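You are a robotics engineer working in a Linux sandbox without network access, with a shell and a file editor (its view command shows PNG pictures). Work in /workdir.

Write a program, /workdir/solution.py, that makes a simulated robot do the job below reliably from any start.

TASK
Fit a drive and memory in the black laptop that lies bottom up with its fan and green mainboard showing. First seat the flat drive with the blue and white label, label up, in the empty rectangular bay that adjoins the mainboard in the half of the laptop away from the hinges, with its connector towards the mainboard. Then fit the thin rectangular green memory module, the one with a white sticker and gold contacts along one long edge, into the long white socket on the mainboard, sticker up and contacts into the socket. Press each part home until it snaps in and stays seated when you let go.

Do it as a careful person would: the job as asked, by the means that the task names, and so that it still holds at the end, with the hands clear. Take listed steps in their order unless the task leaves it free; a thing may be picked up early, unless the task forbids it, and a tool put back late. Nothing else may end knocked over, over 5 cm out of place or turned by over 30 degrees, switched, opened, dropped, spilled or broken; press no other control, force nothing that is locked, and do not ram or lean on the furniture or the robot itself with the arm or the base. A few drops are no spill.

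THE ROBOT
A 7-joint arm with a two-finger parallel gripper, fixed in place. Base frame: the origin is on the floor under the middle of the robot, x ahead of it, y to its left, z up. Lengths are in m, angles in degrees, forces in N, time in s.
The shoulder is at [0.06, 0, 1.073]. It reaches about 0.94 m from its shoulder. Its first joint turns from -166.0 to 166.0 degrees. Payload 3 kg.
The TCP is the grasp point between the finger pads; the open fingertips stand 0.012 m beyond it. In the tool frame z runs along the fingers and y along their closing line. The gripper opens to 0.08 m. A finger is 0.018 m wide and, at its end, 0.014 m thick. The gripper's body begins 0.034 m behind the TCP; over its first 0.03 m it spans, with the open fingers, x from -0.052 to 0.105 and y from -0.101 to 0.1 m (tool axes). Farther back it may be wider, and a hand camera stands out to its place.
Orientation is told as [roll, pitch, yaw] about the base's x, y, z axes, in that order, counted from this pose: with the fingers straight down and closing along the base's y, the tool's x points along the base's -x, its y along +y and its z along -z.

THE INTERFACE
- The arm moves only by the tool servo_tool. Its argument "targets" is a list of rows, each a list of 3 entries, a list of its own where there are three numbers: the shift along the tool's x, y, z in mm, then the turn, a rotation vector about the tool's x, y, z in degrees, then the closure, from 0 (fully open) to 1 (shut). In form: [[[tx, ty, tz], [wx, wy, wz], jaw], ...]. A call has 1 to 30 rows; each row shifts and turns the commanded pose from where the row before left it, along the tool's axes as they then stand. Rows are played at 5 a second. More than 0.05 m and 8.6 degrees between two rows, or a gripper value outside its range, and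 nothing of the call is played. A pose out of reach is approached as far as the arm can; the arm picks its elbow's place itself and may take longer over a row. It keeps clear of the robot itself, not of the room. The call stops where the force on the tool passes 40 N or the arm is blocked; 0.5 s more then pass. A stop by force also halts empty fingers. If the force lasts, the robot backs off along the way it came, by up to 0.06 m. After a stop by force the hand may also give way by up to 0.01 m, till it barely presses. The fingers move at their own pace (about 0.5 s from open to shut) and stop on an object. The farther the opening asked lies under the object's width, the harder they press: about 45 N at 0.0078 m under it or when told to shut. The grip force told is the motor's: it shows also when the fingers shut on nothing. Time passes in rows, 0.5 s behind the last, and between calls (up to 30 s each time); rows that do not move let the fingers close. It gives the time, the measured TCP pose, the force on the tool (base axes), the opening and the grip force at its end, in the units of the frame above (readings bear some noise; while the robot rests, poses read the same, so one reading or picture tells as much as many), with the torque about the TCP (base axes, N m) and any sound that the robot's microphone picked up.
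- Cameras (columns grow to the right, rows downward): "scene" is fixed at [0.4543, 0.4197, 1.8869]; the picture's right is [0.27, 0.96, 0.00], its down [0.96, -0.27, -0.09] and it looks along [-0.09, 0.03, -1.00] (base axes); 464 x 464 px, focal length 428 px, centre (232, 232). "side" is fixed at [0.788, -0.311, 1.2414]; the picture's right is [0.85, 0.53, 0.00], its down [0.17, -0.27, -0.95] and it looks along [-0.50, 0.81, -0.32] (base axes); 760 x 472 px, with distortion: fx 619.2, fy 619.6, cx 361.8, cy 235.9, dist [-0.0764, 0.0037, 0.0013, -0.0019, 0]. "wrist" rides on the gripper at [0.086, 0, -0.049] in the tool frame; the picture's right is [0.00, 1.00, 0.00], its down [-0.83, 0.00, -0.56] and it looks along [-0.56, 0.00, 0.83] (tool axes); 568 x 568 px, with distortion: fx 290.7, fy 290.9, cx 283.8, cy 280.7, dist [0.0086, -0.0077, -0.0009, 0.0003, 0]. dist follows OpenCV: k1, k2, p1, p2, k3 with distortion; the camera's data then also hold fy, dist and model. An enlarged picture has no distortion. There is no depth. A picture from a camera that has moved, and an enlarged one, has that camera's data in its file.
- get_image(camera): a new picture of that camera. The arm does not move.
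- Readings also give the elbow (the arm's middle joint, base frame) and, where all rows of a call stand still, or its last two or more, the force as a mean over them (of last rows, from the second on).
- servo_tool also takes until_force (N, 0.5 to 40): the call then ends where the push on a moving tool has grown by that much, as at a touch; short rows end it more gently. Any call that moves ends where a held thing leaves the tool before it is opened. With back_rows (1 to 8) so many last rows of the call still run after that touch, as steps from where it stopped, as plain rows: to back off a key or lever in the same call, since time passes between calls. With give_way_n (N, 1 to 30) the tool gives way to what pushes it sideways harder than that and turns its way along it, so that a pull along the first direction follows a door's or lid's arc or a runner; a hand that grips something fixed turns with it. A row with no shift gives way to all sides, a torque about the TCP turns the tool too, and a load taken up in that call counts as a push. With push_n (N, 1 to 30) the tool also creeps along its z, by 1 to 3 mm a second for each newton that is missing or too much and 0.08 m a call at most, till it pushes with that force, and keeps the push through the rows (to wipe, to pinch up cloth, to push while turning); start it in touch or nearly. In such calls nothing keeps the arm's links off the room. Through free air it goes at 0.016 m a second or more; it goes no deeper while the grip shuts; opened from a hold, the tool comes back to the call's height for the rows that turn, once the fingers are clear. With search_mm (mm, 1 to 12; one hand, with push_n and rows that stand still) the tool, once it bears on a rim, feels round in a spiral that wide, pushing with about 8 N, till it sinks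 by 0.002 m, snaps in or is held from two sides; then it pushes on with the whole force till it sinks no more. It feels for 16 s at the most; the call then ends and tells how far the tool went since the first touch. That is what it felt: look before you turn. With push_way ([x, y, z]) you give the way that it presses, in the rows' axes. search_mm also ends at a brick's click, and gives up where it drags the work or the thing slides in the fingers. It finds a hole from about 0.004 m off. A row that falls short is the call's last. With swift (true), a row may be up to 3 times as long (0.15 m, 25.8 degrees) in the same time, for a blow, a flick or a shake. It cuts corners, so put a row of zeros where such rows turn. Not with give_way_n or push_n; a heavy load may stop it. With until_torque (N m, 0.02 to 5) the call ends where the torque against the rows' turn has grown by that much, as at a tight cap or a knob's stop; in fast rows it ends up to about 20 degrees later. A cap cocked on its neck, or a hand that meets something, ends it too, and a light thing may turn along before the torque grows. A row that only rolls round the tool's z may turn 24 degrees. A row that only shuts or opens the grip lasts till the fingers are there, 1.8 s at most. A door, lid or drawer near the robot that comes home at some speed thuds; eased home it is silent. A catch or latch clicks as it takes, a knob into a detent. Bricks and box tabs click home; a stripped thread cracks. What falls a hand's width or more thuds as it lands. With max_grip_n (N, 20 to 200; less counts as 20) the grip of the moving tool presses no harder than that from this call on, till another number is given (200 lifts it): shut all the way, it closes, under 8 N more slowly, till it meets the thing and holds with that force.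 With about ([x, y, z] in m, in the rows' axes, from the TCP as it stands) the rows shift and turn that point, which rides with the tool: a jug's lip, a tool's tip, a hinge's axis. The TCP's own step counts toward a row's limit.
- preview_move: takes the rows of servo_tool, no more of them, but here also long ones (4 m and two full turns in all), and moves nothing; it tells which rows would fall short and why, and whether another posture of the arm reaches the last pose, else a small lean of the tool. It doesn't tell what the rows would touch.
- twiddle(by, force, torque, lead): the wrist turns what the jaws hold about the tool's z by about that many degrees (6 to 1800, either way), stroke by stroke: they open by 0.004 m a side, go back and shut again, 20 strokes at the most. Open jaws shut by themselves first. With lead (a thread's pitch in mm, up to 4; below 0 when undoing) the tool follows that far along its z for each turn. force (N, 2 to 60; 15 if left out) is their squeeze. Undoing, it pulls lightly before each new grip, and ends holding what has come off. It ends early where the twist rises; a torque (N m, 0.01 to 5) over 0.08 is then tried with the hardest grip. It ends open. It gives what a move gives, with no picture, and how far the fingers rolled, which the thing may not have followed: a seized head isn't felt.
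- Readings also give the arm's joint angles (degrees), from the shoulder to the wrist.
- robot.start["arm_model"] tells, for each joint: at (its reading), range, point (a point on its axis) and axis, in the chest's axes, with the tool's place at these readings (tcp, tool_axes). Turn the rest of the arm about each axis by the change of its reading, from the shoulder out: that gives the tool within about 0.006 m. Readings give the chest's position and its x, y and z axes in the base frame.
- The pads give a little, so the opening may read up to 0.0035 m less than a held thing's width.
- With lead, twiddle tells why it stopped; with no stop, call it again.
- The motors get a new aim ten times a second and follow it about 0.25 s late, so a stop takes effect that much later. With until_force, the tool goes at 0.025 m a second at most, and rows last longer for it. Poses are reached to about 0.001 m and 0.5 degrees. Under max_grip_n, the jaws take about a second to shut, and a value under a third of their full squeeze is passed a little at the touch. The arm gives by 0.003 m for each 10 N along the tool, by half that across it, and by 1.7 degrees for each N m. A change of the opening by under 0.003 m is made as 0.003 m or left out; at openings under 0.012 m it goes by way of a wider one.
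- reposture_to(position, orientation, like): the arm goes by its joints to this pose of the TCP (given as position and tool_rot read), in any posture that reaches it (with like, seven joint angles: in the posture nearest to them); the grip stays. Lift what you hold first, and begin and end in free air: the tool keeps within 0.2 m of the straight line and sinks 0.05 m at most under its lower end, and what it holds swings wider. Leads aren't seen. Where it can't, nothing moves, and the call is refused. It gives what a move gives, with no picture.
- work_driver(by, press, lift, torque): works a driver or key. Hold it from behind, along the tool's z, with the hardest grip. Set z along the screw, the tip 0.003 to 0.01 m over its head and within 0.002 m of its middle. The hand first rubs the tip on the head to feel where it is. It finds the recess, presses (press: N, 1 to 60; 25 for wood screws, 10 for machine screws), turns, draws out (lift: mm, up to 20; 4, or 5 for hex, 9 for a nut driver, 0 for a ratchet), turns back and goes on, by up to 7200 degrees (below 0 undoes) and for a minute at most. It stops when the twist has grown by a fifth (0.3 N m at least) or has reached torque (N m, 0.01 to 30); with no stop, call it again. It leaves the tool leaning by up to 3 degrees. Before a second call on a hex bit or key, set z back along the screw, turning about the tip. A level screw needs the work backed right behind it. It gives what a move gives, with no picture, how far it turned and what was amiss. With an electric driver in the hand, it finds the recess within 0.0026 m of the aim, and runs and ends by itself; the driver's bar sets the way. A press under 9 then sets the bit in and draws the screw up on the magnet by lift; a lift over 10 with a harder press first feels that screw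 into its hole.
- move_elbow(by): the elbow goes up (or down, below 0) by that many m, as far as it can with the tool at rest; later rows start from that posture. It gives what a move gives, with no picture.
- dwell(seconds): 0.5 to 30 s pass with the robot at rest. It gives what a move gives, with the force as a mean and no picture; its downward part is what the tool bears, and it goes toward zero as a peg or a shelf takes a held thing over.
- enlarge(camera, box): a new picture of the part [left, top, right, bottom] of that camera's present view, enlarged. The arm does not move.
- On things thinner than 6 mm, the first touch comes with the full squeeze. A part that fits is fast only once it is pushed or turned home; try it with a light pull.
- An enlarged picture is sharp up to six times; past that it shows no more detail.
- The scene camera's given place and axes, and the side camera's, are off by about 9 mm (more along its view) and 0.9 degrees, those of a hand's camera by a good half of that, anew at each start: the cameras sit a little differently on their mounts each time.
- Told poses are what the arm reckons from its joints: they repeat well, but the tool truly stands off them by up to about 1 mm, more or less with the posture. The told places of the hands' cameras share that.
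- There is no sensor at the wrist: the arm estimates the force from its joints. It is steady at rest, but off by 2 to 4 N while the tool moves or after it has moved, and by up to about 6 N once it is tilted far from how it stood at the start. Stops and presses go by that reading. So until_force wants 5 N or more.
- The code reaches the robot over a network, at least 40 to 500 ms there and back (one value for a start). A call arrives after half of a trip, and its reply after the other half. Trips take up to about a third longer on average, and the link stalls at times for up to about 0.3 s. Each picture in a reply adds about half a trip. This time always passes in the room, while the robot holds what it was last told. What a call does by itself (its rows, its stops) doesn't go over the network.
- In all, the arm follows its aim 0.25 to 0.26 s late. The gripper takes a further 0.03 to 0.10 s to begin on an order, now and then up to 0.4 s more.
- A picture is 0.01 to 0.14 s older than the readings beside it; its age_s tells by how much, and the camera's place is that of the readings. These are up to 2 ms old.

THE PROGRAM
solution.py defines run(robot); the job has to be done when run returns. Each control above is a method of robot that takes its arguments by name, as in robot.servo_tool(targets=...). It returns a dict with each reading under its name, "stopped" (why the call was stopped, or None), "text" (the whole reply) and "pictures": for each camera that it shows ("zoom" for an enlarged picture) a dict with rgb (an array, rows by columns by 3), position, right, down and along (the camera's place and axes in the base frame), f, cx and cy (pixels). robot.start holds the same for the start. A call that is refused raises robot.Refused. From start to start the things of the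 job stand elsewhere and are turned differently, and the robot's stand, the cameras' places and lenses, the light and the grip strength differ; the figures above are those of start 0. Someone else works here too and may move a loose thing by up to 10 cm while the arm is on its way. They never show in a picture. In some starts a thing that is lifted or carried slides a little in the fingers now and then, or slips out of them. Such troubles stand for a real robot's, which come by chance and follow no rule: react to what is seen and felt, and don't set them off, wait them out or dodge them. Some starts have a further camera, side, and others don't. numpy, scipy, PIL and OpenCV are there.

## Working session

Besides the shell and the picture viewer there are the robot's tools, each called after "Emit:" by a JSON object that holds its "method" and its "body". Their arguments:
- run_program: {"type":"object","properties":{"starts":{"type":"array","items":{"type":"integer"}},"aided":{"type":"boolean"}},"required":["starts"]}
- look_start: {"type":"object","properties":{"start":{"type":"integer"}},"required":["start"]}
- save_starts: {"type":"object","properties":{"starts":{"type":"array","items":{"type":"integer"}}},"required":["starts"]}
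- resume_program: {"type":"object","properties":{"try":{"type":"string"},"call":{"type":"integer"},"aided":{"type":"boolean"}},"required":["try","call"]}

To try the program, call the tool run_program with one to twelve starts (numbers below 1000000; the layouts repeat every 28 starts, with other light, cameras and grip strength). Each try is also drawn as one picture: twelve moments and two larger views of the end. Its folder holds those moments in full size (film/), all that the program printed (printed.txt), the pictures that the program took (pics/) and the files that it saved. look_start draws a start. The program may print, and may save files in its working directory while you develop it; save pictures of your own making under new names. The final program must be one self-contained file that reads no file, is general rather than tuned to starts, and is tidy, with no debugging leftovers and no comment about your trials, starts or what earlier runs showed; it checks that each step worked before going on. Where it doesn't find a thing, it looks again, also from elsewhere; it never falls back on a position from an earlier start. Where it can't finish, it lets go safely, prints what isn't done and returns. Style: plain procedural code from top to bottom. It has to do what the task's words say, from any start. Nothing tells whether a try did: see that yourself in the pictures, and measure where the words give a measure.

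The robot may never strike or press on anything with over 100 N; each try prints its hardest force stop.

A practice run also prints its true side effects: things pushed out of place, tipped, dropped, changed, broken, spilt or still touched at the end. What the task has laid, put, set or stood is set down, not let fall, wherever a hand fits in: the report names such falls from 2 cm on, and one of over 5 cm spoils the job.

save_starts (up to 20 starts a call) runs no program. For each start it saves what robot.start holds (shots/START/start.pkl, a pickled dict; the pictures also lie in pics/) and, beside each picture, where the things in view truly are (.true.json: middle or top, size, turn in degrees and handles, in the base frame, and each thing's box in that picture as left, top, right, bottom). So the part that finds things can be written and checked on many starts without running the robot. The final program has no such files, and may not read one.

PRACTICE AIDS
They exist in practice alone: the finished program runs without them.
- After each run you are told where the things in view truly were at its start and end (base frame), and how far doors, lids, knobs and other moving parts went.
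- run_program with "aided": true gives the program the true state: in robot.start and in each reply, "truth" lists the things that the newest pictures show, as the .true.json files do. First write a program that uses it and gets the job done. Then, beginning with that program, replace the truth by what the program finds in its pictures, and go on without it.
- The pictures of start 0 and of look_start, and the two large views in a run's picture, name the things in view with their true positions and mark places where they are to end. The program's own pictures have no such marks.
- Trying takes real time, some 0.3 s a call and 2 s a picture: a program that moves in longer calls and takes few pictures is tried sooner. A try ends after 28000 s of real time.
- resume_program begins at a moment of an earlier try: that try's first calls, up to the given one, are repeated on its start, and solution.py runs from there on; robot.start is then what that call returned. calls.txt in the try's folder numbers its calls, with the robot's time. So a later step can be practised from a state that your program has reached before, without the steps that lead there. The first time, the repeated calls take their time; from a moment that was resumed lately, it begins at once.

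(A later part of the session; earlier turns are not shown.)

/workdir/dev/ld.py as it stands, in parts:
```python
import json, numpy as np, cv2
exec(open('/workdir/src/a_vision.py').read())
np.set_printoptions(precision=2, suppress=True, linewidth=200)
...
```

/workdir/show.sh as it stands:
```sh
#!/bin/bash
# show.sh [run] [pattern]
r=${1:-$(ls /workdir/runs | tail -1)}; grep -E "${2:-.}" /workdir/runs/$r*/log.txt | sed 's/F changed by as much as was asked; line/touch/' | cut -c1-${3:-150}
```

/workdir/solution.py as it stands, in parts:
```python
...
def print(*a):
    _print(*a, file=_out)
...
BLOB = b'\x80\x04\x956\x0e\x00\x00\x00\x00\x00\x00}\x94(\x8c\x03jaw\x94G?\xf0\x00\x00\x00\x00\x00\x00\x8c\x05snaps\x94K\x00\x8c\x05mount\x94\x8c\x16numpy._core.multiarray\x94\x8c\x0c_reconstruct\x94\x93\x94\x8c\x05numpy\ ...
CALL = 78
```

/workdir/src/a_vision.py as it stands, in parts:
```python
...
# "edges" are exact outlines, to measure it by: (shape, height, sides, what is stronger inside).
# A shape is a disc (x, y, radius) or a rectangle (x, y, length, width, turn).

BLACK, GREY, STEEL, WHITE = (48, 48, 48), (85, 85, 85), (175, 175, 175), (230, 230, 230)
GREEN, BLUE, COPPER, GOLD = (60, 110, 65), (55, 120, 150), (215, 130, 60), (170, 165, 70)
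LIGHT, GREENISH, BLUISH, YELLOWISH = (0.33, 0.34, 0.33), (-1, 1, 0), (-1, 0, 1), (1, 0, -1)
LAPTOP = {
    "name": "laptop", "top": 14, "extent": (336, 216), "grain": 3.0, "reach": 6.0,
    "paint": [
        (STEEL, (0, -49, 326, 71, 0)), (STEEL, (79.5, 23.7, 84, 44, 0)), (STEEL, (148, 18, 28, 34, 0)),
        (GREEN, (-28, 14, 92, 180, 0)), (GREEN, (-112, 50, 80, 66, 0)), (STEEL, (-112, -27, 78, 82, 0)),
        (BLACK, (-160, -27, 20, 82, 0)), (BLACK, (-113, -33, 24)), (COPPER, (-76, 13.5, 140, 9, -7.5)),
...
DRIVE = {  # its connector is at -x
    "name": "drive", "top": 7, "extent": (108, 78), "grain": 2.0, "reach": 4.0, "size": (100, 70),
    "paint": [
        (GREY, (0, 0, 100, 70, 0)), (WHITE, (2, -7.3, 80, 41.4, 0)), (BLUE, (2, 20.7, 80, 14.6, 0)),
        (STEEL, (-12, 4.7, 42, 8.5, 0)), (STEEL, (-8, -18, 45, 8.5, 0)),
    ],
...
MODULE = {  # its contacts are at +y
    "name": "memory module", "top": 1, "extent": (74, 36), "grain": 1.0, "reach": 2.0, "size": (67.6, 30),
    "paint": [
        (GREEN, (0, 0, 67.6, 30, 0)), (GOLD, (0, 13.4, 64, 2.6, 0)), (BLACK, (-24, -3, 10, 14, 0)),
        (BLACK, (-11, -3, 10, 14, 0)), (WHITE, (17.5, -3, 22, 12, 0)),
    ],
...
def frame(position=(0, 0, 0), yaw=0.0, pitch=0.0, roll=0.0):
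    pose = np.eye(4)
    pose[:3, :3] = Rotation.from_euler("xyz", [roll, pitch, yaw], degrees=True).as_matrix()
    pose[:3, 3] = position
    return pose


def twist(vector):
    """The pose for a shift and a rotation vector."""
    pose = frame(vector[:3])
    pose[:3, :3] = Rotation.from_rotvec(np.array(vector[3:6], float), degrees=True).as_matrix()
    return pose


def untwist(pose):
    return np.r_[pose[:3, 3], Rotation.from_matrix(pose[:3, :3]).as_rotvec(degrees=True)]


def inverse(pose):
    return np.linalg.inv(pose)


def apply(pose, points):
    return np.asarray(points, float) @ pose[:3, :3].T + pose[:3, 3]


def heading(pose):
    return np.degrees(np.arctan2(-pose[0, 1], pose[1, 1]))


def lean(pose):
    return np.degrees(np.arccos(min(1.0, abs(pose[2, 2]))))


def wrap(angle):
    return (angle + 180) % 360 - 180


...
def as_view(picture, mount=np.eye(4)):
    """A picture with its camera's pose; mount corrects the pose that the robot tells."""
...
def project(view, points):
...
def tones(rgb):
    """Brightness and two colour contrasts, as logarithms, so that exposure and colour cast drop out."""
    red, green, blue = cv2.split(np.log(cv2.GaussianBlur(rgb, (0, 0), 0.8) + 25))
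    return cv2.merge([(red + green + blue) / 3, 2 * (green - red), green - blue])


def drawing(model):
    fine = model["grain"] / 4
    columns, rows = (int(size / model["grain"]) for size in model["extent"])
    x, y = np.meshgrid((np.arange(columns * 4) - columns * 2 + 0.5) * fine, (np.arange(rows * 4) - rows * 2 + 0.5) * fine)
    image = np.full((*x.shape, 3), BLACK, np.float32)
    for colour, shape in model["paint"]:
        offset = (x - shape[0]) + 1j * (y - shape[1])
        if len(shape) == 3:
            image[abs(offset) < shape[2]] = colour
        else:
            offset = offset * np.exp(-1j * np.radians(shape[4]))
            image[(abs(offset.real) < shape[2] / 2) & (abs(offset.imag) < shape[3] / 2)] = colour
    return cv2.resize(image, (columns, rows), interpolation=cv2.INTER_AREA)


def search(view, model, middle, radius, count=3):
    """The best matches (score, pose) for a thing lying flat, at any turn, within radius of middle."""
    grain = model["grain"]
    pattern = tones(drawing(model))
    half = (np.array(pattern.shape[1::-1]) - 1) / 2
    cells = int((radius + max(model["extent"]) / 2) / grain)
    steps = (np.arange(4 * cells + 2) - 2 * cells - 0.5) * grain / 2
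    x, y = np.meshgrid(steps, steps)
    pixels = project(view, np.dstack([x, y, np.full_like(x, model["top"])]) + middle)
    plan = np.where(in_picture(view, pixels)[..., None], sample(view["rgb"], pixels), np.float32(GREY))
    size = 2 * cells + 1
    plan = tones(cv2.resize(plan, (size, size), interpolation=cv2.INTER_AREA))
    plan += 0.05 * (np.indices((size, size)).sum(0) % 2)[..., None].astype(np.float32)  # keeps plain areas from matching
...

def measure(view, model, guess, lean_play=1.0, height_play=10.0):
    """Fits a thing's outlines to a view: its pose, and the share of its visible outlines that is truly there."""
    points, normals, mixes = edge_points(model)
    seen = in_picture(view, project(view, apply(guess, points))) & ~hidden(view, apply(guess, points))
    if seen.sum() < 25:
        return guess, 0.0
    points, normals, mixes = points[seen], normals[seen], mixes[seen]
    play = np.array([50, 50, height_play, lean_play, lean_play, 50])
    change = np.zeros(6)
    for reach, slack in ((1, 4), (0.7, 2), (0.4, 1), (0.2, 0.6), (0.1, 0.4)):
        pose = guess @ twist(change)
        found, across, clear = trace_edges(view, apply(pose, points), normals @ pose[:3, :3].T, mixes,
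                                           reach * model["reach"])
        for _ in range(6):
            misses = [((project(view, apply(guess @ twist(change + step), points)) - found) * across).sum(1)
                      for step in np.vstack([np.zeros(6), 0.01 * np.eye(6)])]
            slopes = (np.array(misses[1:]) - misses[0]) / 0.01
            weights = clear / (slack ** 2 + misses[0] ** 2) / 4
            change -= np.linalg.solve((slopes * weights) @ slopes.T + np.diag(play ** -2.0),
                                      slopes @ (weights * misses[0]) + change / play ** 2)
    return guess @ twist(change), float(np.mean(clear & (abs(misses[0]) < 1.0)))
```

```bash
cd /workdir && ./show.sh
```

```text
 #79 t100 L [-37.7  44.   33.1] [-0.1, 0.2, 48.2] F [ 0.3 -0.4  0. ] w0.0 g23 q4 94 q7 7   
 #80 t102 L [-37.5  44.2  31.4] [-0.1, 0.2, 48.2] F [ 0.3 -0.4  1.5] w0.0 g23 q4 94 q7 7 {'until_force': 6} stopped in row 8: touch 
 #81 t102 L [-37.5  44.2  31.2] [0.0, 0.2, 48.3] F [ 0.5 -1.3  4.1] w0.0 g23 q4 94 q7 7   
 #82 t104 L [-36.9  44.6  31.3] [0.1, 0.2, 48.3] F [-1.6 -0.5  4.1] w0.0 g23 q4 94 q7 7   
 #83 t105 L [-36.9  44.6  31.2] [0.1, 0.2, 48.3] F [-1.7 -0.5  4.2] w0.0 g23 q4 94 q7 7   
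 #84 t106 L [-36.5  44.2  33.8] [-0.1, 0.3, 48.2] F [ 1.1  0.6 -0.8] w0.0 g23 q4 94 q7 7   
 #85 t107 L [-36.5  43.7  56. ] [-0.1, 0.3, 48.2] F [1.1 0.3 0. ] w0.0 g23 q4 94 q7 7   
 #86 t108 L [-36.6  43.8  56. ] [-0.1, 0.3, 48.2] F [1.  0.2 0.2] w78.3 g0 q4 94 q7 7   
laptop [-0.04  0.09 -0.11 -0.06  0.    0.03] 1.0 PART [-37.88  47.76  17.04   0.23   0.58  -1.03] 0.97
sight memory module [497.66 532.8  816.13   0.5    0.8  -42.48] 0.97 0.66
now [-37.93  47.96  17.02   0.23   0.9   -0.75]
 #89 t110 L [-37.2  44.5  32.8] [-0.1, 0.3, 48.2] F [ 0.   0.6 -0.8] w0.0 g23 q4 94 q7 7   
 #90 t112 L [-37.2  44.6  31.6] [0.0, 0.3, 48.2] F [0.2 0.5 0.6] w0.0 g23 q4 94 q7 7 {'until_force': 6} stopped in row 7: touch 
 #91 t113 L [-37.2  44.6  31.4] [0.0, 0.2, 48.3] F [ 0.4 -0.2  2.9] w0.0 g23 q4 94 q7 7   
 #92 t115 L [-37.6  47.2  30.9] [-0.1, 0.3, 48.2] F [ 1.1 -2.4  3. ] w0.0 g23 q4 93 q7 7   
 #93 t116 L [-37.6  47.3  30.9] [-0.1, 0.4, 48.2] F [-0.1 -2.5  3. ] w0.0 g23 q4 93 q7 7   
 #94 t117 L [-37.1  46.5  33.1] [-0.1, 0.3, 48.2] F [ 0.9  1.1 -0.6] w0.0 g23 q4 93 q7 7   
 #95 t118 L [-37.3  46.4  55.3] [-0.1, 0.3, 48.2] F [ 0.7 -0.5  0. ] w0.0 g22 q4 94 q7 7   
 #96 t119 L [-37.2  46.6  55.7] [-0.1, 0.3, 48.2] F [ 0.7 -0.5  0. ] w78.0 g0 q4 94 q7 7   
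laptop [ 0.1   0.23 -0.   -0.07  0.02  0.04] 1.0 PART [-36.37  49.85  16.41   0.16  -0.18  -0.23] 0.99
sight memory module [500.29 533.3  815.68   0.12  -0.09 -41.83] 0.98 0.64
now [-36.44  49.95  16.47   0.2   -0.06  -0.11]
 #99 t121 L [-35.7  46.7  33. ] [-0.1, 0.3, 48.2] F [ 0.9 -1.1  0.9] w0.0 g23 q4 93 q7 7   
 #100 t123 L [-35.6  46.7  30.6] [0.0, 0.3, 48.2] F [ 2.  -0.2  1.6] w0.0 g23 q4 93 q7 7 {'until_force': 6} stopped in row 8: touch 
 #101 t124 L [-35.6  46.7  30.5] [0.0, 0.2, 48.2] F [ 2.1 -1.6  4.5] w0.0 g24 q4 93 q7 7   
 #102 t126 L [-35.7  41.4  30.6] [0.0, 0.1, 48.2] F [2.3 2.4 3.3] w0.0 g23 q4 95 q7 7   
 #103 t128 L [-35.7  41.4  30.6] [0.0, 0.1, 48.2] F [2.1 2.6 3.3] w0.0 g23 q4 95 q7 7   
 #104 t128 L [-34.9  40.6  34. ] [0.0, 0.3, 48.2] F [ 1.1 -0.8 -0.8] w0.0 g24 q4 95 q7 7   
 #105 t129 L [-34.8  40.5  55.6] [-0.1, 0.3, 48.2] F [ 0.8 -0.4 -1.3] w0.0 g24 q4 95 q7 7   
 #106 t131 L [-34.8  40.5  55.5] [-0.1, 0.3, 48.2] F [ 0.9 -0.3 -1.3] w78.0 g0 q4 95 q7 7   
laptop [ 0.01  0.38 -0.09 -0.04  0.01  0.04] 1.0 PART [-36.29  49.4   16.36   0.25  -0.31  -0.23] 0.98
sight memory module [499.99 533.01 815.62   0.13  -0.15 -41.7 ] 0.98 0.66
now [-36.37  49.4   16.48   0.21  -0.1    0.02]
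 #109 t133 L [-35.4  46.1  33. ] [0.0, 0.3, 48.2] F [ 2.1  1.5 -0.3] w0.0 g23 q4 94 q7 7   
 #110 t135 L [-35.4  46.6  30.7] [0.0, 0.1, 48.2] F [2.5 1.6 0.1] w0.0 g23 q4 94 q7 7 {'until_force': 6} stopped in row 9: touch 
 #111 t136 L [-35.5  46.2  30.6] [0.0, 0.0, 48.1] F [2.9 0.5 3.1] w0.0 g23 q4 94 q7 7   
 #112 t139 L [-35.8  52.7  30.6] [0.0, 0.3, 48.2] F [ 1.5 -4.3  4.8] w0.0 g23 q4 92 q7 7   
 #113 t140 L [-35.8  52.7  30.6] [0.0, 0.3, 48.2] F [ 1.5 -4.3  4.9] w0.0 g23 q4 92 q7 7   
 #114 t141 L [-35.   51.8  32.9] [0.0, 0.3, 48.2] F [ 1.6 -0.2 -0.2] w0.0 g24 q4 92 q7 7   
 #115 t142 L [-35.   52.4  55.1] [0.0, 0.3, 48.2] F [ 0.6  1.4 -0.3] w0.0 g24 q4 92 q7 7   
 #116 t143 L [-34.9  52.4  55.3] [0.0, 0.3, 48.2] F [ 0.6  1.4 -0.3] w78.0 g0 q4 92 q7 7   
laptop [ 0.1   0.2  -0.21 -0.01  0.04  0.06] 0.99 PART [-36.38  51.65  16.97  11.98  -0.23  -0.25] 0.43
sight memory module [500.25 533.31 815.51   0.19  -0.18 -41.87] 1.0 0.63
now [-36.47  49.98  16.44   0.25  -0.14  -0.17]
 #119 t145 L [-34.9  46.9  32.9] [0.0, 0.3, 48.2] F [-0.2  0.6  0.7] w0.0 g25 q4 93 q7 7   
 #120 t148 L [-35.2  47.1  30.7] [0.0, 0.3, 48.2] F [0.2 1.3 0.6] w0.0 g26 q4 93 q7 7 {'until_force': 6} stopped in row 8: touch 
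 #121 t148 L [-35.3  47.   30.6] [0.0, 0.2, 48.2] F [0.4 0.1 3.6] w0.0 g26 q4 93 q7 7   
 #122 t153 L [-35.4  33.8  30.6] [0.0, 0.0, 48.2] F [0.4 3.4 3.6] w0.0 g25 q4 97 q7 8   
 #123 t154 L [-35.4  33.8  30.6] [0.0, 0.0, 48.2] F [0.3 3.2 3.9] w0.0 g26 q4 97 q7 8   
 #124 t155 L [-34.4  32.9  32.4] [0.0, 0.3, 48.2] F [ 0.5  0.7 -0.1] w0.0 g26 q4 97 q7 7   
 #125 t156 L [-34.1  33.6  55.2] [0.0, 0.3, 48.2] F [-0.4  0.7 -1.2] w0.0 g26 q4 97 q7 7   
 #126 t157 L [-34.   33.6  55.2] [0.0, 0.3, 48.2] F [-0.4  0.9 -1.2] w78.0 g0 q4 97 q7 7   
laptop [-0.06  0.12 -0.04 -0.09  0.02  0.01] 0.99 PART [-36.16  43.02  16.25   2.     0.21  -0.25] 0.38
sight memory module [499.84 532.84 815.64   0.09  -0.14 -41.85] 0.97 0.67
now [-36.32  49.39  16.5    0.23  -0.12  -0.09]
 #129 t160 L [-35.5  46.1  33.6] [0.0, 0.3, 48.2] F [0.7 0.1 0.7] w0.0 g26 q4 94 q7 7   
 #130 t162 L [-35.6  46.6  31. ] [0.0, 0.3, 48.1] F [ 1.  -0.1  1.6] w0.0 g26 q4 93 q7 7 {'until_force': 6} stopped in row 8: touch 
 #131 t162 L [-35.8  46.3  30.9] [0.0, 0.1, 48.1] F [ 1.1 -0.1  4.3] w0.0 g26 q4 94 q7 7   
 #132 t168 L [-35.9  60.9  30.3] [0.0, 0.4, 48.2] F [ 1.3 -5.4  6.3] w0.0 g26 q4 89 q7 7   
 #133 t168 L [-35.9  60.9  30.3] [0.0, 0.4, 48.2] F [ 1.4 -5.5  6.3] w0.0 g26 q4 89 q7 7   
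 #134 t169 L [-34.8  60.5  32.3] [0.0, 0.5, 48.2] F [ 0.6 -0.   0.5] w0.0 g26 q4 89 q7 7   
 #135 t170 L [-34.7  60.8  55.1] [0.0, 0.5, 48.2] F [ 0.6  0.3 -0.4] w0.0 g26 q4 89 q7 7   
 #136 t172 L [-34.7  60.8  55. ] [0.0, 0.5, 48.2] F [ 0.6  0.2 -0.3] w78.0 g0 q4 89 q7 7   
laptop [ 0.17  0.37 -0.27 -0.    0.09  0.07] 0.86 PART [-36.29  56.95  16.68   3.67  -0.41  -0.45] 0.37
sight memory module [500.18 533.06 815.58   0.12  -0.14 -41.86] 0.99 0.61
now [-36.42  49.6   16.53   0.16  -0.18  -0.16]
```

```bash
cd /workdir && mkdir -p old && cp src/*.py old/ && python3 - <<'E'
s=open('src/a_vision.py').read()
s=s.replace('''# A shape is a disc (x, y, radius) or a rectangle (x, y, length, width, turn).
''','''# A shape is a disc (x, y, radius) or a rectangle (x, y, length, width, turn).
# "grips" are ways to hold a part, the best first: (x, y, turn of the hand, span between the fingers).
# "seat" is where a part belongs in the laptop, and "landing" where it is set down before it is pushed home.
''')
s=s.replace('''"extent": (336, 216), "grain": 3.0, "reach": 6.0,''','''"extent": (336, 216), "grain": 3.0, "reach": 6.0, "size": (340, 236, 21),''')
s=s.replace('''"size": (100, 70),
''','''"size": (100, 70, 7),
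    "seat": (72.6, 20.85, 12.25), "landing": (79.0, 20.85, 12.25),
    "grips": [(0, 0, 180, 70), (15, 0, 180, 70), (-15, 0, 180, 70), (32, 0, 180, 70), (-32, 0, 180, 70)],
''')
s=s.replace('''"size": (67.6, 30),
''','''"size": (67.6, 30, 2),
    "seat": (-36.4, 49.65, 15.3), "landing": (-36.4, 49.0, 16.5),
    "grips": [(0, -12, 90, 67.6), (0, -15, 90, 67.6), (0, 0, 90, 67.6), (0, 0, 0, 30), (14, 0, 0, 30),
              (-14, 0, 0, 30), (0, 12, 90, 67.6), (27, 0, 0, 30), (-27, 0, 0, 30)],
''')
s=s.replace('''def drawing(model):
    fine = model["grain"] / 4
    columns, rows = (int(size / model["grain"]) for size in model["extent"])
''','''def drawing(model, grain):
    fine = grain / 4
    columns, rows = (int(size / grain) for size in model["extent"])
''')
s=s.replace('''    grain = model["grain"]
    pattern = tones(drawing(model))
''','''    grain = max(model["grain"], min(2.0, radius / 80))
    pattern = tones(drawing(model, grain))
''')
s=s.replace('''def measure(view, model, guess, lean_play=1.0, height_play=10.0):
    """Fits a thing's outlines to a view: its pose, and the share of its visible outlines that is truly there."""''','''def measure(view, model, guess, lean_play):
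    """Fits a thing's outlines to a view: its pose, and the share of outlines found on the side that fits worst."""''')
s=s.replace("[50, 50, height_play, lean_play","[50, 50, 10, lean_play")
s=s.replace('''    return guess @ twist(change), float(np.mean(clear & (abs(misses[0]) < 1.0)))''','''    fitting = clear & (abs(misses[0]) < 1.0)
    sides = [normals @ way > 0.8 for way in ([1, 0, 0], [0, 1, 0], [-1, 0, 0], [0, -1, 0])]
    return guess @ twist(change), min((fitting[side].sum() + 2 * fitting.mean()) / (side.sum() + 2) for side in sides)


def starting_poses(view, model, guess, doubt):
    """Poses to measure from: the guess, the matches around it, and those nearer, farther and tilted."""
    yield guess
    matches = [pose for _, pose in search(view, model, guess[:3, 3], doubt, 2)]
    yield from matches
    for pose in matches:
        ray = (view["pose"] - pose)[:3, 3]
        for nearer in (0, 0.04, -0.04, 0.09, -0.09):
            for pitch, roll in ((0, 0), (0, 8), (0, -8), (8, 0), (-8, 0), (0, 18), (0, -18), (18, 0), (-18, 0)):
                if model is not LAPTOP or pitch == roll == 0:
                    yield frame(ray * nearer) @ pose @ frame(pitch=pitch, roll=roll)


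def recognise(view, model, guess, doubt):
    """The pose of a thing that shows in the view within doubt of the guess, or None."""
    lean_play = 1.0 if model is LAPTOP else 10.0
    best, best_quality = None, 0.6
    for pose in starting_poses(view, model, guess, doubt):
        for _ in range(2):
            pose, quality = measure(view, model, pose, lean_play)
        if quality > best_quality:
            best, best_quality = pose, quality
        if quality > 0.8:
            break
    return best
''')
open('src/a_vision.py','w').write(s)
E
cat > src/b_motion.py <<'E'

# ------------------------------------------------------------------ the arm

SHOULDER = np.array([60.0, 0.0, 1073.0])
DOWN = np.diag([-1.0, 1.0, -1.0, 1.0])   # the tool's axes with the fingers straight down
FINGERTIP = 12.0                         # how far the fingers stand beyond the TCP
OPEN = 80.0
EASY_STRETCH = 695.0                     # from shoulder to wrist, with the elbow still well bent
CARRY_HEIGHT = 35.0                      # over the bench: clears the laptop
STILL = [0.0, 0.0, 0.0]

state = {}    # the robot, its last reading, its aim and what it has learnt of its camera
places = {}   # where each thing was last seen in this run


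def ask(control, **arguments):
    """Calls one of the robot's controls, and counts the snaps that it hears."""
    reply = getattr(state["robot"], control)(**arguments)
    state["snaps"] += "snap" in str(reply.get("heard"))
    return reply


def hand(tips, yaw, pitch=0.0):
    """The tool's pose with the fingertips at this point."""
    return frame(tips, yaw, pitch) @ frame([0, 0, FINGERTIP]) @ DOWN


def tool():
    """The tool's measured pose."""
    roll, pitch, yaw = state["reading"]["tool_rot"]
    return frame(np.array(state["reading"]["position"]) * 1000, yaw, pitch, roll) @ DOWN


def fingertips():
    return apply(tool(), [0, 0, FINGERTIP])


def opening():
    return state["reading"]["gripper_width"] * 1000


def force():
    return np.array(state["reading"].get("mean force", state["reading"]["wrist_force"]))


def raised(pose, height):
    return frame([0, 0, height]) @ pose


def bearing(position):
    return np.degrees(np.arctan2(position[1] - SHOULDER[1], position[0] - SHOULDER[0]))


def stretch(pose):
    """How far the wrist is from the shoulder at this pose of the tool."""
    x, y, z = apply(inverse(pose), SHOULDER)
    return np.hypot(np.hypot(x, y) - 88, z + 210)


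def wrist_turn(pose):
    """About how far the last joint stands from the middle of its range at this pose."""
    return wrap(heading(pose) - bearing(pose[:3, 3]) - 45)


def between(start, goal, share):
    pose = start @ twist(np.r_[STILL, untwist(inverse(start) @ goal)[3:] * share])
    pose[:3, 3] = start[:3, 3] + (goal - start)[:3, 3] * share
    return pose


def upright(pose, limit):
    """The same pose of the tool, turned about the fingertips till it leans by no more than limit."""
    tips = pose @ frame([0, 0, FINGERTIP])
    straight = frame(tips[:3, 3], heading(pose)) @ DOWN
    return between(straight, tips, limit / max(lean(pose), limit)) @ frame([0, 0, -FINGERTIP])


def play(poses, width=None, **options):
    """Leads the aim through the poses, one a row. True if all rows were played."""
    if width is not None:
        state["jaw"] = float(np.clip(1 - width / OPEN, 0, 1))
    for first in range(0, len(poses), 30):
        path = [state["aim"]] + poses[first:first + 30]
        steps = [untwist(inverse(a) @ b) for a, b in zip(path, path[1:])]
        rows = [[step[:3].tolist(), step[3:].tolist(), state["jaw"]] for step in steps]
        state["reading"] = reading = ask("servo_tool", targets=rows, **options)
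        state["aim"] = path[-1]
        if reading["stopped"]:
            state["aim"] = tool()
            if "on the row's line" in reading["stopped"]:
                way = path[-1][:3, 3] - path[0][:3, 3]
                state["aim"] = between(path[0], path[-1], (tool() - path[0])[:3, 3] @ way / (way @ way + 1e-9))
            return False
    return True


def move(goal, step, width=None, **options):
    """A straight move, step mm a row, with time to settle. True if it wasn't stopped."""
    change = untwist(inverse(state["aim"]) @ goal)
    count = max(1, int(np.ceil(max(np.linalg.norm(change[:3]) / step, np.linalg.norm(change[3:]) / 4))))
    return play([between(state["aim"], goal, (i + 1) / count) for i in range(count)] + [goal] * 2, width, **options)


def shift(vector, step, **options):
    return move(frame(vector) @ state["aim"], step, **options)


def set_fingers(width):
    return play([state["aim"]] * 3, width)


def correct(goal):
    """Makes up for most of what the measured pose lacks of the goal."""
    return move(between(tool(), goal, 0.8) @ inverse(tool()) @ state["aim"], 2)


def rise(height):
    """Goes straight up till the fingertips are at least this high over the bench."""
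    lack = state["bench"] + height - apply(state["aim"], [0, 0, FINGERTIP])[2]
    return lack < 1 or shift([0, 0, lack], 7)


def travel(goal, width=None):
    """A move through free air that turns the wrist the way its range allows."""
    if np.linalg.norm(untwist(inverse(tool()) @ state["aim"])) > 4:
        state["aim"] = tool()
    start = state["aim"]
    turn = wrist_turn(goal) - wrist_turn(start) + wrap(bearing(goal[:3, 3]) - bearing(start[:3, 3]))
    unturned = frame(goal[:3, 3], -turn) @ frame(-goal[:3, 3]) @ goal
    rest = untwist(inverse(start) @ unturned)
    count = int(np.ceil(max(np.linalg.norm(rest[:3]) / 28, (abs(turn) + np.linalg.norm(rest[3:])) / 5.3))) + 1
    shares = 0.5 - 0.5 * np.cos(np.pi * np.arange(1, count + 1) / count)
    poses = [between(start, unturned, share) for share in shares]
    for pose, share in zip(poses, shares):
        pose[:3, :3] = frame(yaw=turn * share)[:3, :3] @ pose[:3, :3]
    return play(poses + poses[-1:] * 3, width)


def touch_down(depth):
    """Lowers the tool by depth at most, till it is stopped twice at the same height. True if it touches."""
    lowest = raised(state["aim"], -depth)
    for _ in range(4):
        before = tool()[2, 3]
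        if move(lowest, max(0.8, depth / 28), until_force=6):
            return False
        if before - tool()[2, 3] < 0.4:
            break
    return True


def let_go():
    """Eases any push, opens the fingers a little, and lifts them clear."""
    move(tool(), 2)
    set_fingers(opening() + 4.2)
    rise(50)


# ------------------------------------------------------------------ looking

def blocks(model):
    """What may hide a thing from the wrist camera: the hand and the other things."""
    half = opening() / 2
    found = [(tool(), np.array(low), np.array(high)) for low, high in (
        ((-11, half - 1, -10), (11, half + 16, 13)), ((-11, -half - 16, -10), (11, 1 - half, 13)),
        ((-12, half, -45), (12, half + 28, -10)), ((-12, -half - 28, -45), (12, -half, -10)),
        ((-30, -105, -100), (30, 105, -34)))]
    if model is LAPTOP:
        for part in (DRIVE, MODULE):
            high = np.array(part["size"]) * [0.5, 0.5, 1] + 1.5
            found.append((places[part["name"]], high * [-1, -1, 0], high))
    elif on_bench(model):
        found.append((places["laptop"], np.array([-168, -97, 3]), np.array([168, 116, 21])))
    return found


def on_bench(model):
    return places[model["name"]][2, 3] < state["bench"] + 3


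def corners(model, margin):
    half = np.array(model["size"][:2]) / 2 + margin
    return apply(places[model["name"]], [[x * half[0], y * half[1], 0] for x in (-1, 1) for y in (-1, 1)])


def wrist_view(points):
    """An enlarged wrist picture that takes in the points."""
    lens = dict(state["lens"], pose=tool() @ state["camera"] @ state["mount"])
    pixels = project(lens, points)
    size = lens["rgb"].shape[0]
    low, high = np.clip(pixels.min(0), 0, size), np.clip(pixels.max(0), 0, size)
    side = int(np.clip((high - low).max(), size / 6 + 1, size - 2))
    left, top = (int(value) for value in np.clip((low + high - side) / 2, 0, size - side))
    reply = ask("enlarge", camera="wrist", box=[left, top, left + side, top + side])
    return as_view(reply["pictures"]["zoom"], state["mount"])


def spot(model, doubt):
    """Looks for a thing in the latest wrist picture, within doubt of its last place, and notes where it is."""
    pose = recognise(dict(state["view"], blocks=blocks(model)), model, places[model["name"]], doubt)
    if pose is not None:
        places[model["name"]] = pose
    return pose is not None


def look(model, doubt):
    state["view"] = wrist_view(corners(model, max(doubt, 45)))
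    return spot(model, doubt)


def viewpoint(target, yaw, height, pitch=0.0):
    """A pose within reach from which the wrist camera, height above the target, sees it past the fingers."""
    pose = hand(STILL, yaw, pitch)
    eye = apply(frame(target, yaw), [-height * np.tan(np.radians(22 - pitch)), 0, height])
    pose = frame(eye - apply(pose, state["camera"][:3, 3])) @ pose
    while stretch(pose) > EASY_STRETCH - 10:
        pose = frame(-5 * frame(yaw=bearing(pose[:3, 3]))[:3, 0]) @ pose
    return pose


def visit(model):
    """Brings the wrist camera over a thing's last place and looks for it: close by, then from higher up."""
    target = places[model["name"]][:3, 3]
    yaw = bearing(target) + 45 + np.clip(wrist_turn(tool()), -110, 20)
    for height, doubt in ((300, 70), (380, 160)) if model is LAPTOP else ((150, 55), (260, 150)):
        rise(50)
        travel(viewpoint(target, yaw, height))
        if look(model, doubt):
            return True
    return False


def bench_point(view):
    """Where a camera's axis meets the bench."""
    return apply(view["pose"], [0, 0, (state["bench"] - view["pose"][2, 3]) / view["pose"][2, 2]])


def matches_on_bench(view, model):
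    middle = bench_point(view)
    return [pose for _, pose in search(view, model, middle, 450, 2)]


def find(model):
    """Finds a thing: at its last place, or else in new pictures with the arm in several places."""
    if visit(model):
        return True
    for swing in (40, -35, 0):
        yaw = bearing(state["middle"]) + swing
        travel(hand(apply(frame([*SHOULDER[:2], state["bench"]], yaw), [450, 0, 270]), yaw - swing))
        views = [as_view(ask("get_image", camera=camera)["pictures"][camera], mount)
                 for camera, mount in (("scene", np.eye(4)), ("wrist", state["mount"]))]
        for view in views:
            for places[model["name"]] in matches_on_bench(view, model):
                if visit(model):
                    return True
    return False


def calibrate():
    """Finds how the wrist camera truly sits, and the bench's height, from several views of the laptop."""
    shots = []
    for turn, height, pitch in ((-70, 230, 15), (0, 210, -15), (40, 300, 0), (110, 230, 15)):
        middle = apply(places["laptop"], [15, 25, LAPTOP["top"]])
        travel(viewpoint(middle, bearing(middle) + turn, height, pitch))
        if look(LAPTOP, 25):
            shots.append((state["view"]["told"], inverse(state["view"]["pose"]) @ places["laptop"]))
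    if len(shots) < 3:
        return False
    marks = np.array([[-70, -40, 14], [-70, 90, 14], [100, -40, 14], [100, 90, 14]])

    def misses(values):
        return np.concatenate([(apply(told @ twist(values[:6]) @ seen, marks)
                                - apply(frame(values[6:9], values[9]), marks)).ravel() for told, seen in shots])

    best = least_squares(misses, np.r_[np.zeros(6), places["laptop"][:3, 3], heading(places["laptop"])])
    if abs(best.fun).max() > 2.0:
        return False
    state["mount"], state["bench"], places["laptop"] = twist(best.x[:6]), best.x[8], frame(best.x[6:9], best.x[9])
    return True


def locate(part):
    """Finds a part and, where it lies in the laptop, the laptop in the same picture."""
    if not find(part):
        return False
    return on_bench(part) or spot(LAPTOP, 15) or (find(LAPTOP) and find(part))


def offset(part, place):
    """A part's shift and turn from its seat or its landing place, in the laptop's axes."""
    return untwist(inverse(places["laptop"] @ frame(part[place])) @ places[part["name"]])


def within(values, limits):
    return bool((abs(values) <= limits).all())
E
cat > src/c_task.py <<'E'


# ------------------------------------------------------------------ picking up and setting down

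def intrusion(points):
    """How deep the deepest of the points lies inside the laptop's outline; below 0 if all are outside."""
    return (np.array(LAPTOP["size"][:2]) / 2 - abs(apply(inverse(places["laptop"]), points)[:, :2])).min(1).max()


def choose_grip(part, failed):
    """The grip that suits the arm both here and at the seat and has room for the fingers: its entry and pose."""
    here, there = places[part["name"]], places["laptop"] @ frame(part["landing"])
    options = []
    for rank, entry in enumerate(part["grips"]):
        x, y, yaw, span = entry
        fingers = [[side * 10, end * (span / 2 + out), FINGERTIP] for side in (-1, 1) for end in (-1, 1) for out in (0, 19)]
        for turn in (0, 180):
            for pitch in (0, 7, -7):
                grip = hand([x, y, 0], yaw + turn, pitch)
                cost = rank + turn / 360 + abs(pitch) / 5 + 20 * failed.count(entry)
                for pose in (here @ grip, there @ grip):
                    cost += max(0, abs(wrist_turn(pose)) - 145) / 5 + max(0, stretch(pose) - EASY_STRETCH)
                if on_bench(part):
                    cost += max(0, intrusion(apply(here @ grip, fingers)))
                options.append((cost, entry, grip))
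    return min(options, key=lambda option: option[0])[1:]


def holding():
    return abs(opening() + 1 - state["span"]) < 3.5 and state["reading"]["gripper_force"] > 10


def grasp(part, failed):
    """Takes hold of a part by two opposite edges. Grips that find no room are added to failed."""
    entry, grip = choose_grip(part, failed)
    state["span"] = entry[3]
    width = state["span"] + (8 if on_bench(part) else 3.5)
    travel(raised(upright(places[part["name"]] @ grip, 18), 28), width)
    if not look(part, 15):
        failed.append(entry)
        return False
    goal = raised(upright(places[part["name"]] @ grip, 18), part["size"][2] + 3)
    if move(goal, 5, until_force=10) and not within((goal - tool())[:2, 3], 0.6):
        correct(goal)
    depth = fingertips()[2] - apply(places[part["name"]] @ grip, [0, 0, FINGERTIP])[2]
    if touch_down(depth + (5 if on_bench(part) else 3 - part["size"][2] / 2)):
        shift([0, 0, 0.15 * part["size"][2]], 1)
    if apply(inverse(places[part["name"]]), fingertips())[2] < 1 + 0.4 * part["size"][2]:
        set_fingers(0)
        if holding():
            return True
    failed.append(entry)
    set_fingers(width)
    return False


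def follow(part, hold):
    """Notes where a part has been carried to. True if it is still between the fingers."""
    places[part["name"]] = tool() @ hold
    if not holding():
        x, y, _ = places[part["name"]][:3, 3]
        places[part["name"]] = frame([x, y, state["bench"] + 10], heading(places[part["name"]]))
    return holding()


def carry(part):
    """Brings the part in the hand to its landing place and lowers it till it touches. False if it got lost."""
    hold = inverse(tool()) @ places[part["name"]]
    if on_bench(part) and intrusion(corners(part, 0)) > -6:
        away = (places[part["name"]] - places["laptop"])[:2, 3]
        shift([*(10 * away / np.linalg.norm(away)), 1], 2)
    rise(CARRY_HEIGHT + max(0, fingertips()[2] - corners(part, 0)[:, 2].min()))
    hover = CARRY_HEIGHT - part["landing"][2]
    height, tries = hover, 0
    while tries < 6 and follow(part, hold):
        tries += 1
        goal = raised(upright(places["laptop"] @ frame(part["landing"]) @ inverse(hold), 14), height)
        if height == hover:
            travel(goal)
        elif tool()[2, 3] > goal[2, 3] + 5:
            move(goal, 5, until_force=10)
        else:
            correct(goal)
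        if not follow(part, hold):
            break
        look(part, 10)
        hold = inverse(tool()) @ places[part["name"]]
        if not spot(LAPTOP, 15) and height == hover:
            if not find(LAPTOP):
                return False
        elif within(offset(part, "landing"), [0.6, 0.6, 7, 2, 1.5, 0.8]):
            break
        elif within(offset(part, "landing")[:2], 5):
            height = 4
    if not follow(part, hold):
        return False
    touch_down(offset(part, "landing")[2] + 6)
    return follow(part, hold)


# ------------------------------------------------------------------ the drive

def push_drive():
    """Slides the drive, which lies in the bay and is held, onto its connector till it snaps in."""
    if not (look(DRIVE, 10) and spot(LAPTOP, 15) and within(offset(DRIVE, "seat"), [12, 1.5, 1.2, 2, 2, 2])):
        return
    snaps = state["snaps"]
    way = -frame(yaw=heading(places["laptop"]))[:3, 0]
    gap = offset(DRIVE, "seat")[0]
    home = fingertips() + way * gap
    shift(way * gap, 1)
    for _ in range(12):
        if state["snaps"] > snaps or (fingertips() - home) @ way > 4 or not shift(way * 1.2, 0.6):
            break


def fit_drive():
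    failed, snaps = [], state["snaps"]
    for _ in range(12):
        if not locate(DRIVE):
            return False
        error = offset(DRIVE, "seat")
        if state["snaps"] > snaps and within(error, [0.7, 1, 1, 2, 2, 1.5]):
            return True
        if grasp(DRIVE, failed):
            if within(error, [3, 1.2, 1, 2, 2, 1.5]) or carry(DRIVE):
                push_drive()
            let_go()
    return False


# ------------------------------------------------------------------ the memory module

def finger_on_module():
    """Sets the shut fingers lightly on the module, clear of the socket's body. True if they touch it."""
    point = apply(places[MODULE["name"]], [0, -3, MODULE["size"][2]])
    poses = [hand(point, bearing(point), -pitch) for pitch in range(14)]
    goal = next((pose for pose in poses if stretch(pose) < EASY_STRETCH), poses[-1])
    travel(raised(goal, 20), width=0)
    move(raised(goal, 5), 5, until_force=10)
    return touch_down(fingertips()[2] - point[2] + 6) and abs(fingertips()[2] - point[2]) < 3


def slide_module():
    """Under a light finger, slides the module towards its seat, and a little farther, so that it drops in."""
    if not finger_on_module():
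        return
    error = offset(MODULE, "seat")
    way = places["laptop"][:3, :3] @ [-error[0], -error[1], 0]
    distance = np.linalg.norm(way)
    way = way / (distance + 1e-6)
    start = fingertips()
    shift([0, 0, -1.5], 1)
    move(frame(start + way * distance, -error[5]) @ frame(-start) @ state["aim"], 0.7)
    for _ in range(5):
        if (fingertips() - start) @ way > distance + 0.3:
            break
        shift(way * 0.8, 0.4)


def press_module():
    """Presses the module down, harder step by step, till it snaps in."""
    if not finger_on_module():
        return
    snaps, idle = state["snaps"], force()
    for _ in range(16):
        if state["snaps"] > snaps or np.linalg.norm(force() - idle) > 30 or not shift([0, 0, -1.5], 0.75):
            break


def fit_module():
    failed, snaps, nudges = [], state["snaps"], 0
    for _ in range(24):
        if not locate(MODULE):
            return False
        error = offset(MODULE, "seat")
        if state["snaps"] > snaps and within(error, [0.8, 0.8, 0.8, 2.5, 1.5, 1.5]):
            return True
        nudges += 1
        if nudges <= 6 and within(error, [0.6, 0.6, 1.6, 2.5, 1.5, 1]):
            press_module()
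        elif nudges <= 5 and within(error, [8, 8, 4, 12, 8, 15]):
            slide_module()
        elif grasp(MODULE, failed):
            carry(MODULE)
            let_go()
            nudges = 0
    return False


# ------------------------------------------------------------------ the job

def begin(robot):
    state.update(robot=robot, reading=robot.start, jaw=0.0, span=0.0, snaps=0, mount=np.eye(4), bench=800.0)
    state["aim"] = tool()
    state["lens"] = as_view(robot.start["pictures"]["wrist"])
    state["camera"] = inverse(tool()) @ state["lens"]["told"]
    scene = as_view(robot.start["pictures"]["scene"])
    state["middle"] = bench_point(scene)
    for model in (LAPTOP, DRIVE, MODULE):
        places[model["name"]] = matches_on_bench(scene, model)[0]


def run(robot):
    begin(robot)
    if not any(find(LAPTOP) and calibrate() for _ in range(3)):
        print("Not done: the laptop wasn't found, so neither the drive nor the memory module is fitted.")
    elif not fit_drive():
        print("Not done: the drive isn't seated, and the memory module isn't fitted.")
    elif not fit_module():
        print("Not done: the drive is seated, but the memory module isn't.")
    else:
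        print("Done: the drive and the memory module have snapped in and stay seated.")
    rise(150)
E
cat > src/dbg.py <<'E'


import pickle
np.set_printoptions(precision=2, suppress=True, linewidth=200)
_out = open('log.txt', 'w', buffering=1)
def log(*a):
    print(*[round(float(x), 2) if isinstance(x, float) else x for x in a], file=_out)
class Spy:
    def __init__(s, robot):
        s.r = robot; s.start = robot.start; s.Refused = robot.Refused; s.n = 0
    def __getattr__(s, name):
        def call(**kw):
            r = getattr(s.r, name)(**kw); s.n += 1
            if 'position' in r:
                extra = {k: v for k, v in r.items() if not k.startswith('stopped') and k not in ('stopped', 'text', 't', 'position', 'tool_rot', 'wrist_force', 'ft_torque', 'gripper_width', 'gripper_force', 'joint angles', 'elbow', "joints allow a turn about the tool's z of", 'chest position', 'chest axes', 'truth', 'pictures', 'mean force')}
                L = frame(np.r_[places['laptop'][:2, 3], 800], heading(places['laptop']))
                p = apply(inverse(L), np.array(r['position']) * 1000); F = np.array(r['wrist_force']) @ L[:3, :3]
                st = r['stopped'] or ''
                log(' #%d t%.0f' % (s.n, r['t']), p.round(1), r['tool_rot'], 'F', F.round(1), 'w%.1f g%.0f q4 %.0f q7 %.0f' % (r['gripper_width'] * 1000, r['gripper_force'], r['joint angles'][3], r['joint angles'][6]), 'touch' if 'as much as was asked' in st else st and 'STOP ' + st, extra or '')
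            elif 'heard' in r: log(' #%d heard in picture' % s.n, r['heard'])
            return r
        return call
def keep(tag):
    d = {k: v for k, v in state.items() if k not in ('robot', 'view', 'reading')}
    d['reading'] = {k: v for k, v in state['reading'].items() if k != 'pictures'}
    d['lens'] = dict(d['lens'], rgb=np.zeros((d['lens']['rgb'].shape[0], 1), np.uint8))
    pickle.dump((d, places), open('state%d.pkl' % state['robot'].n, 'wb'))
def restore(robot):
    d, p = pickle.loads(BLOB); state.update(d); places.update(p); state.update(robot=Spy(robot)); state['robot'].n = CALL
def _wrap(name, keeps=False):
    f = globals()[name]
    def g(*a, **k):
        if keeps: keep(name)
        log('>', name, *[x['name'] for x in a if isinstance(x, dict)], '@%d' % state['robot'].n)
        r = f(*a, **k)
        if r is False: log('<', name, 'FALSE')
        return r
    globals()[name] = g
for _n in ('grasp', 'carry', 'push_drive', 'slide_module', 'press_module', 'fit_drive', 'fit_module', 'locate'): _wrap(_n, True)
for _n in ('calibrate', 'let_go'): _wrap(_n)
_measure, _recognise, _choose, _qs = measure, recognise, choose_grip, []
def measure(*a):
    r = _measure(*a); _qs.append(r[1]); return r
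def recognise(view, model, guess, doubt):
    _qs.clear(); r = _recognise(view, model, guess, doubt); n = state['robot'].n
    q = max(_qs[1::2]); tag = 'see %s #%d q%.2f n%d' % (model['name'][:6], n, q, len(_qs) // 2)
    pickle.dump((dict(view, rgb=view['rgb'].astype(np.uint8)), model['name'], guess, doubt, r), open('view%d_%s.pkl' % (n, model['name'][:3]), 'wb'))
    if r is None: log(tag, 'NONE', untwist(guess))
    elif model is LAPTOP: log(tag, untwist(inverse(guess) @ r))
    else: log(tag, untwist(inverse(places['laptop'] @ frame(model['seat'])) @ r), 'z %.1f' % r[2, 3], 'moved %.1f' % np.linalg.norm((r - guess)[:3, 3]))
    return r
_offset, _last = offset, [None]
def offset(part, place):
    r = _offset(part, place)
    if _last[0] != str(r): log('  offset', place, r); _last[0] = str(r)
    return r
def choose_grip(part, failed):
    e, g = _choose(part, failed); a, b = places[part['name']] @ g, places['laptop'] @ frame(part['landing']) @ g
    log('grip', e, 'yaw %.0f lean %.0f wt %.0f %.0f stretch %.0f %.0f' % (heading(g), lean(g), wrist_turn(a), wrist_turn(b), stretch(a), stretch(b)), 'bench %.1f' % state['bench'])
    return e, g
_run = run
def run(robot):
    _run(Spy(robot))
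E
cat > mk.sh <<'E'
#!/bin/bash
cd /workdir; cat src/a_vision.py src/b_motion.py src/c_task.py src/dbg.py "$@" > solution.py
E
./mk.sh && python3 -m pyflakes solution.py 2>/dev/null; python3 -c "import ast;ast.parse(open('solution.py').read())"
```

```text
(no output)
```

Emit:
{"method": "run_program", "body": {"starts": [23]}}

```text
start 23: the program ran to its end; ended at 495 s after 319 calls; force stops 0; side effects: laptop was pushed out of place; picture: runs/017_start23/film.png
truly, at the start (base frame, m): opened laptop middle [0.494, 0.473, 0.814], turned -41.0 degrees; 8 GB memory module middle [0.318, 0.318, 0.801], turned -45.0 degrees; cooling fan middle [0.389, 0.522, 0.814], turned to -0.0 degrees (shut 0.0, open 360.0); laptop lid middle [0.5, 0.479, 0.803], turned to -0.0 degrees (shut 0.0, open 135.0); black aerial lead middle [0.568, 0.407, 0.811]; grey aerial lead middle [0.574, 0.41, 0.811]; clock battery lead middle [0.435, 0.611, 0.818]; clock battery middle [0.406, 0.621, 0.819], turned -41.0 degrees; 480 GB drive middle [0.148, 0.53, 0.803], turned -45.0 degrees; wireless card middle [0.643, 0.293, 0.801], turned -33.0 degrees; usb board middle [0.338, 0.657, 0.803], turned 174.0 degrees
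truly, at the end (base frame, m): opened laptop middle [0.451, 0.513, 0.814], turned -42.0 degrees; 480 GB drive middle [0.52, 0.479, 0.815], turned -42.0 degrees; grey aerial lead middle [0.534, 0.449, 0.811]; black aerial lead middle [0.528, 0.447, 0.811]; laptop lid middle [0.457, 0.519, 0.803], turned to -0.0 degrees (shut 0.0, open 135.0); cooling fan middle [0.346, 0.562, 0.814], turned to -0.1 degrees (shut 0.0, open 360.0); clock battery lead middle [0.392, 0.651, 0.818]; wireless card middle [0.643, 0.293, 0.801], turned -33.0 degrees; clock battery middle [0.363, 0.661, 0.819], turned -42.0 degrees; 8 GB memory module middle [0.318, 0.318, 0.801], turned -45.0 degrees; power jack board middle [0.474, 0.739, 0.803], turned -113.0 degrees; usb board middle [0.33, 0.664, 0.803], turned 157.0 degrees; brown cloth-wrapped lead middle [0.836, 0.603, 0.802]; red tester screwdriver middle [0.805, 0.327, 0.811], turned -78.0 degrees; black power lead middle [0.827, 0.635, 0.802]; grey precision screwdriver middle [0.882, 0.33, 0.809], turned 60.0 degrees
truly, parts that move: cooling fan turns from 0 (shut) to 360 (open) degrees: -0 at the start, -0.1 to -0 on the way, -0.1 at the end; laptop lid turns from 0 (shut) to 135 (open) degrees: -0 at the start, -0 to -0 on the way, -0 at the end; middle top drawer slides from 0 (shut) to 340 (open) mm: 0 at the start, 0 to 0 on the way, 0 at the end; right top drawer slides from 0 (shut) to 340 (open) mm: 0 at the start, 0 to 0 on the way, 0 at the end
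Not done: the drive isn't seated, and the memory module isn't fitted.
```

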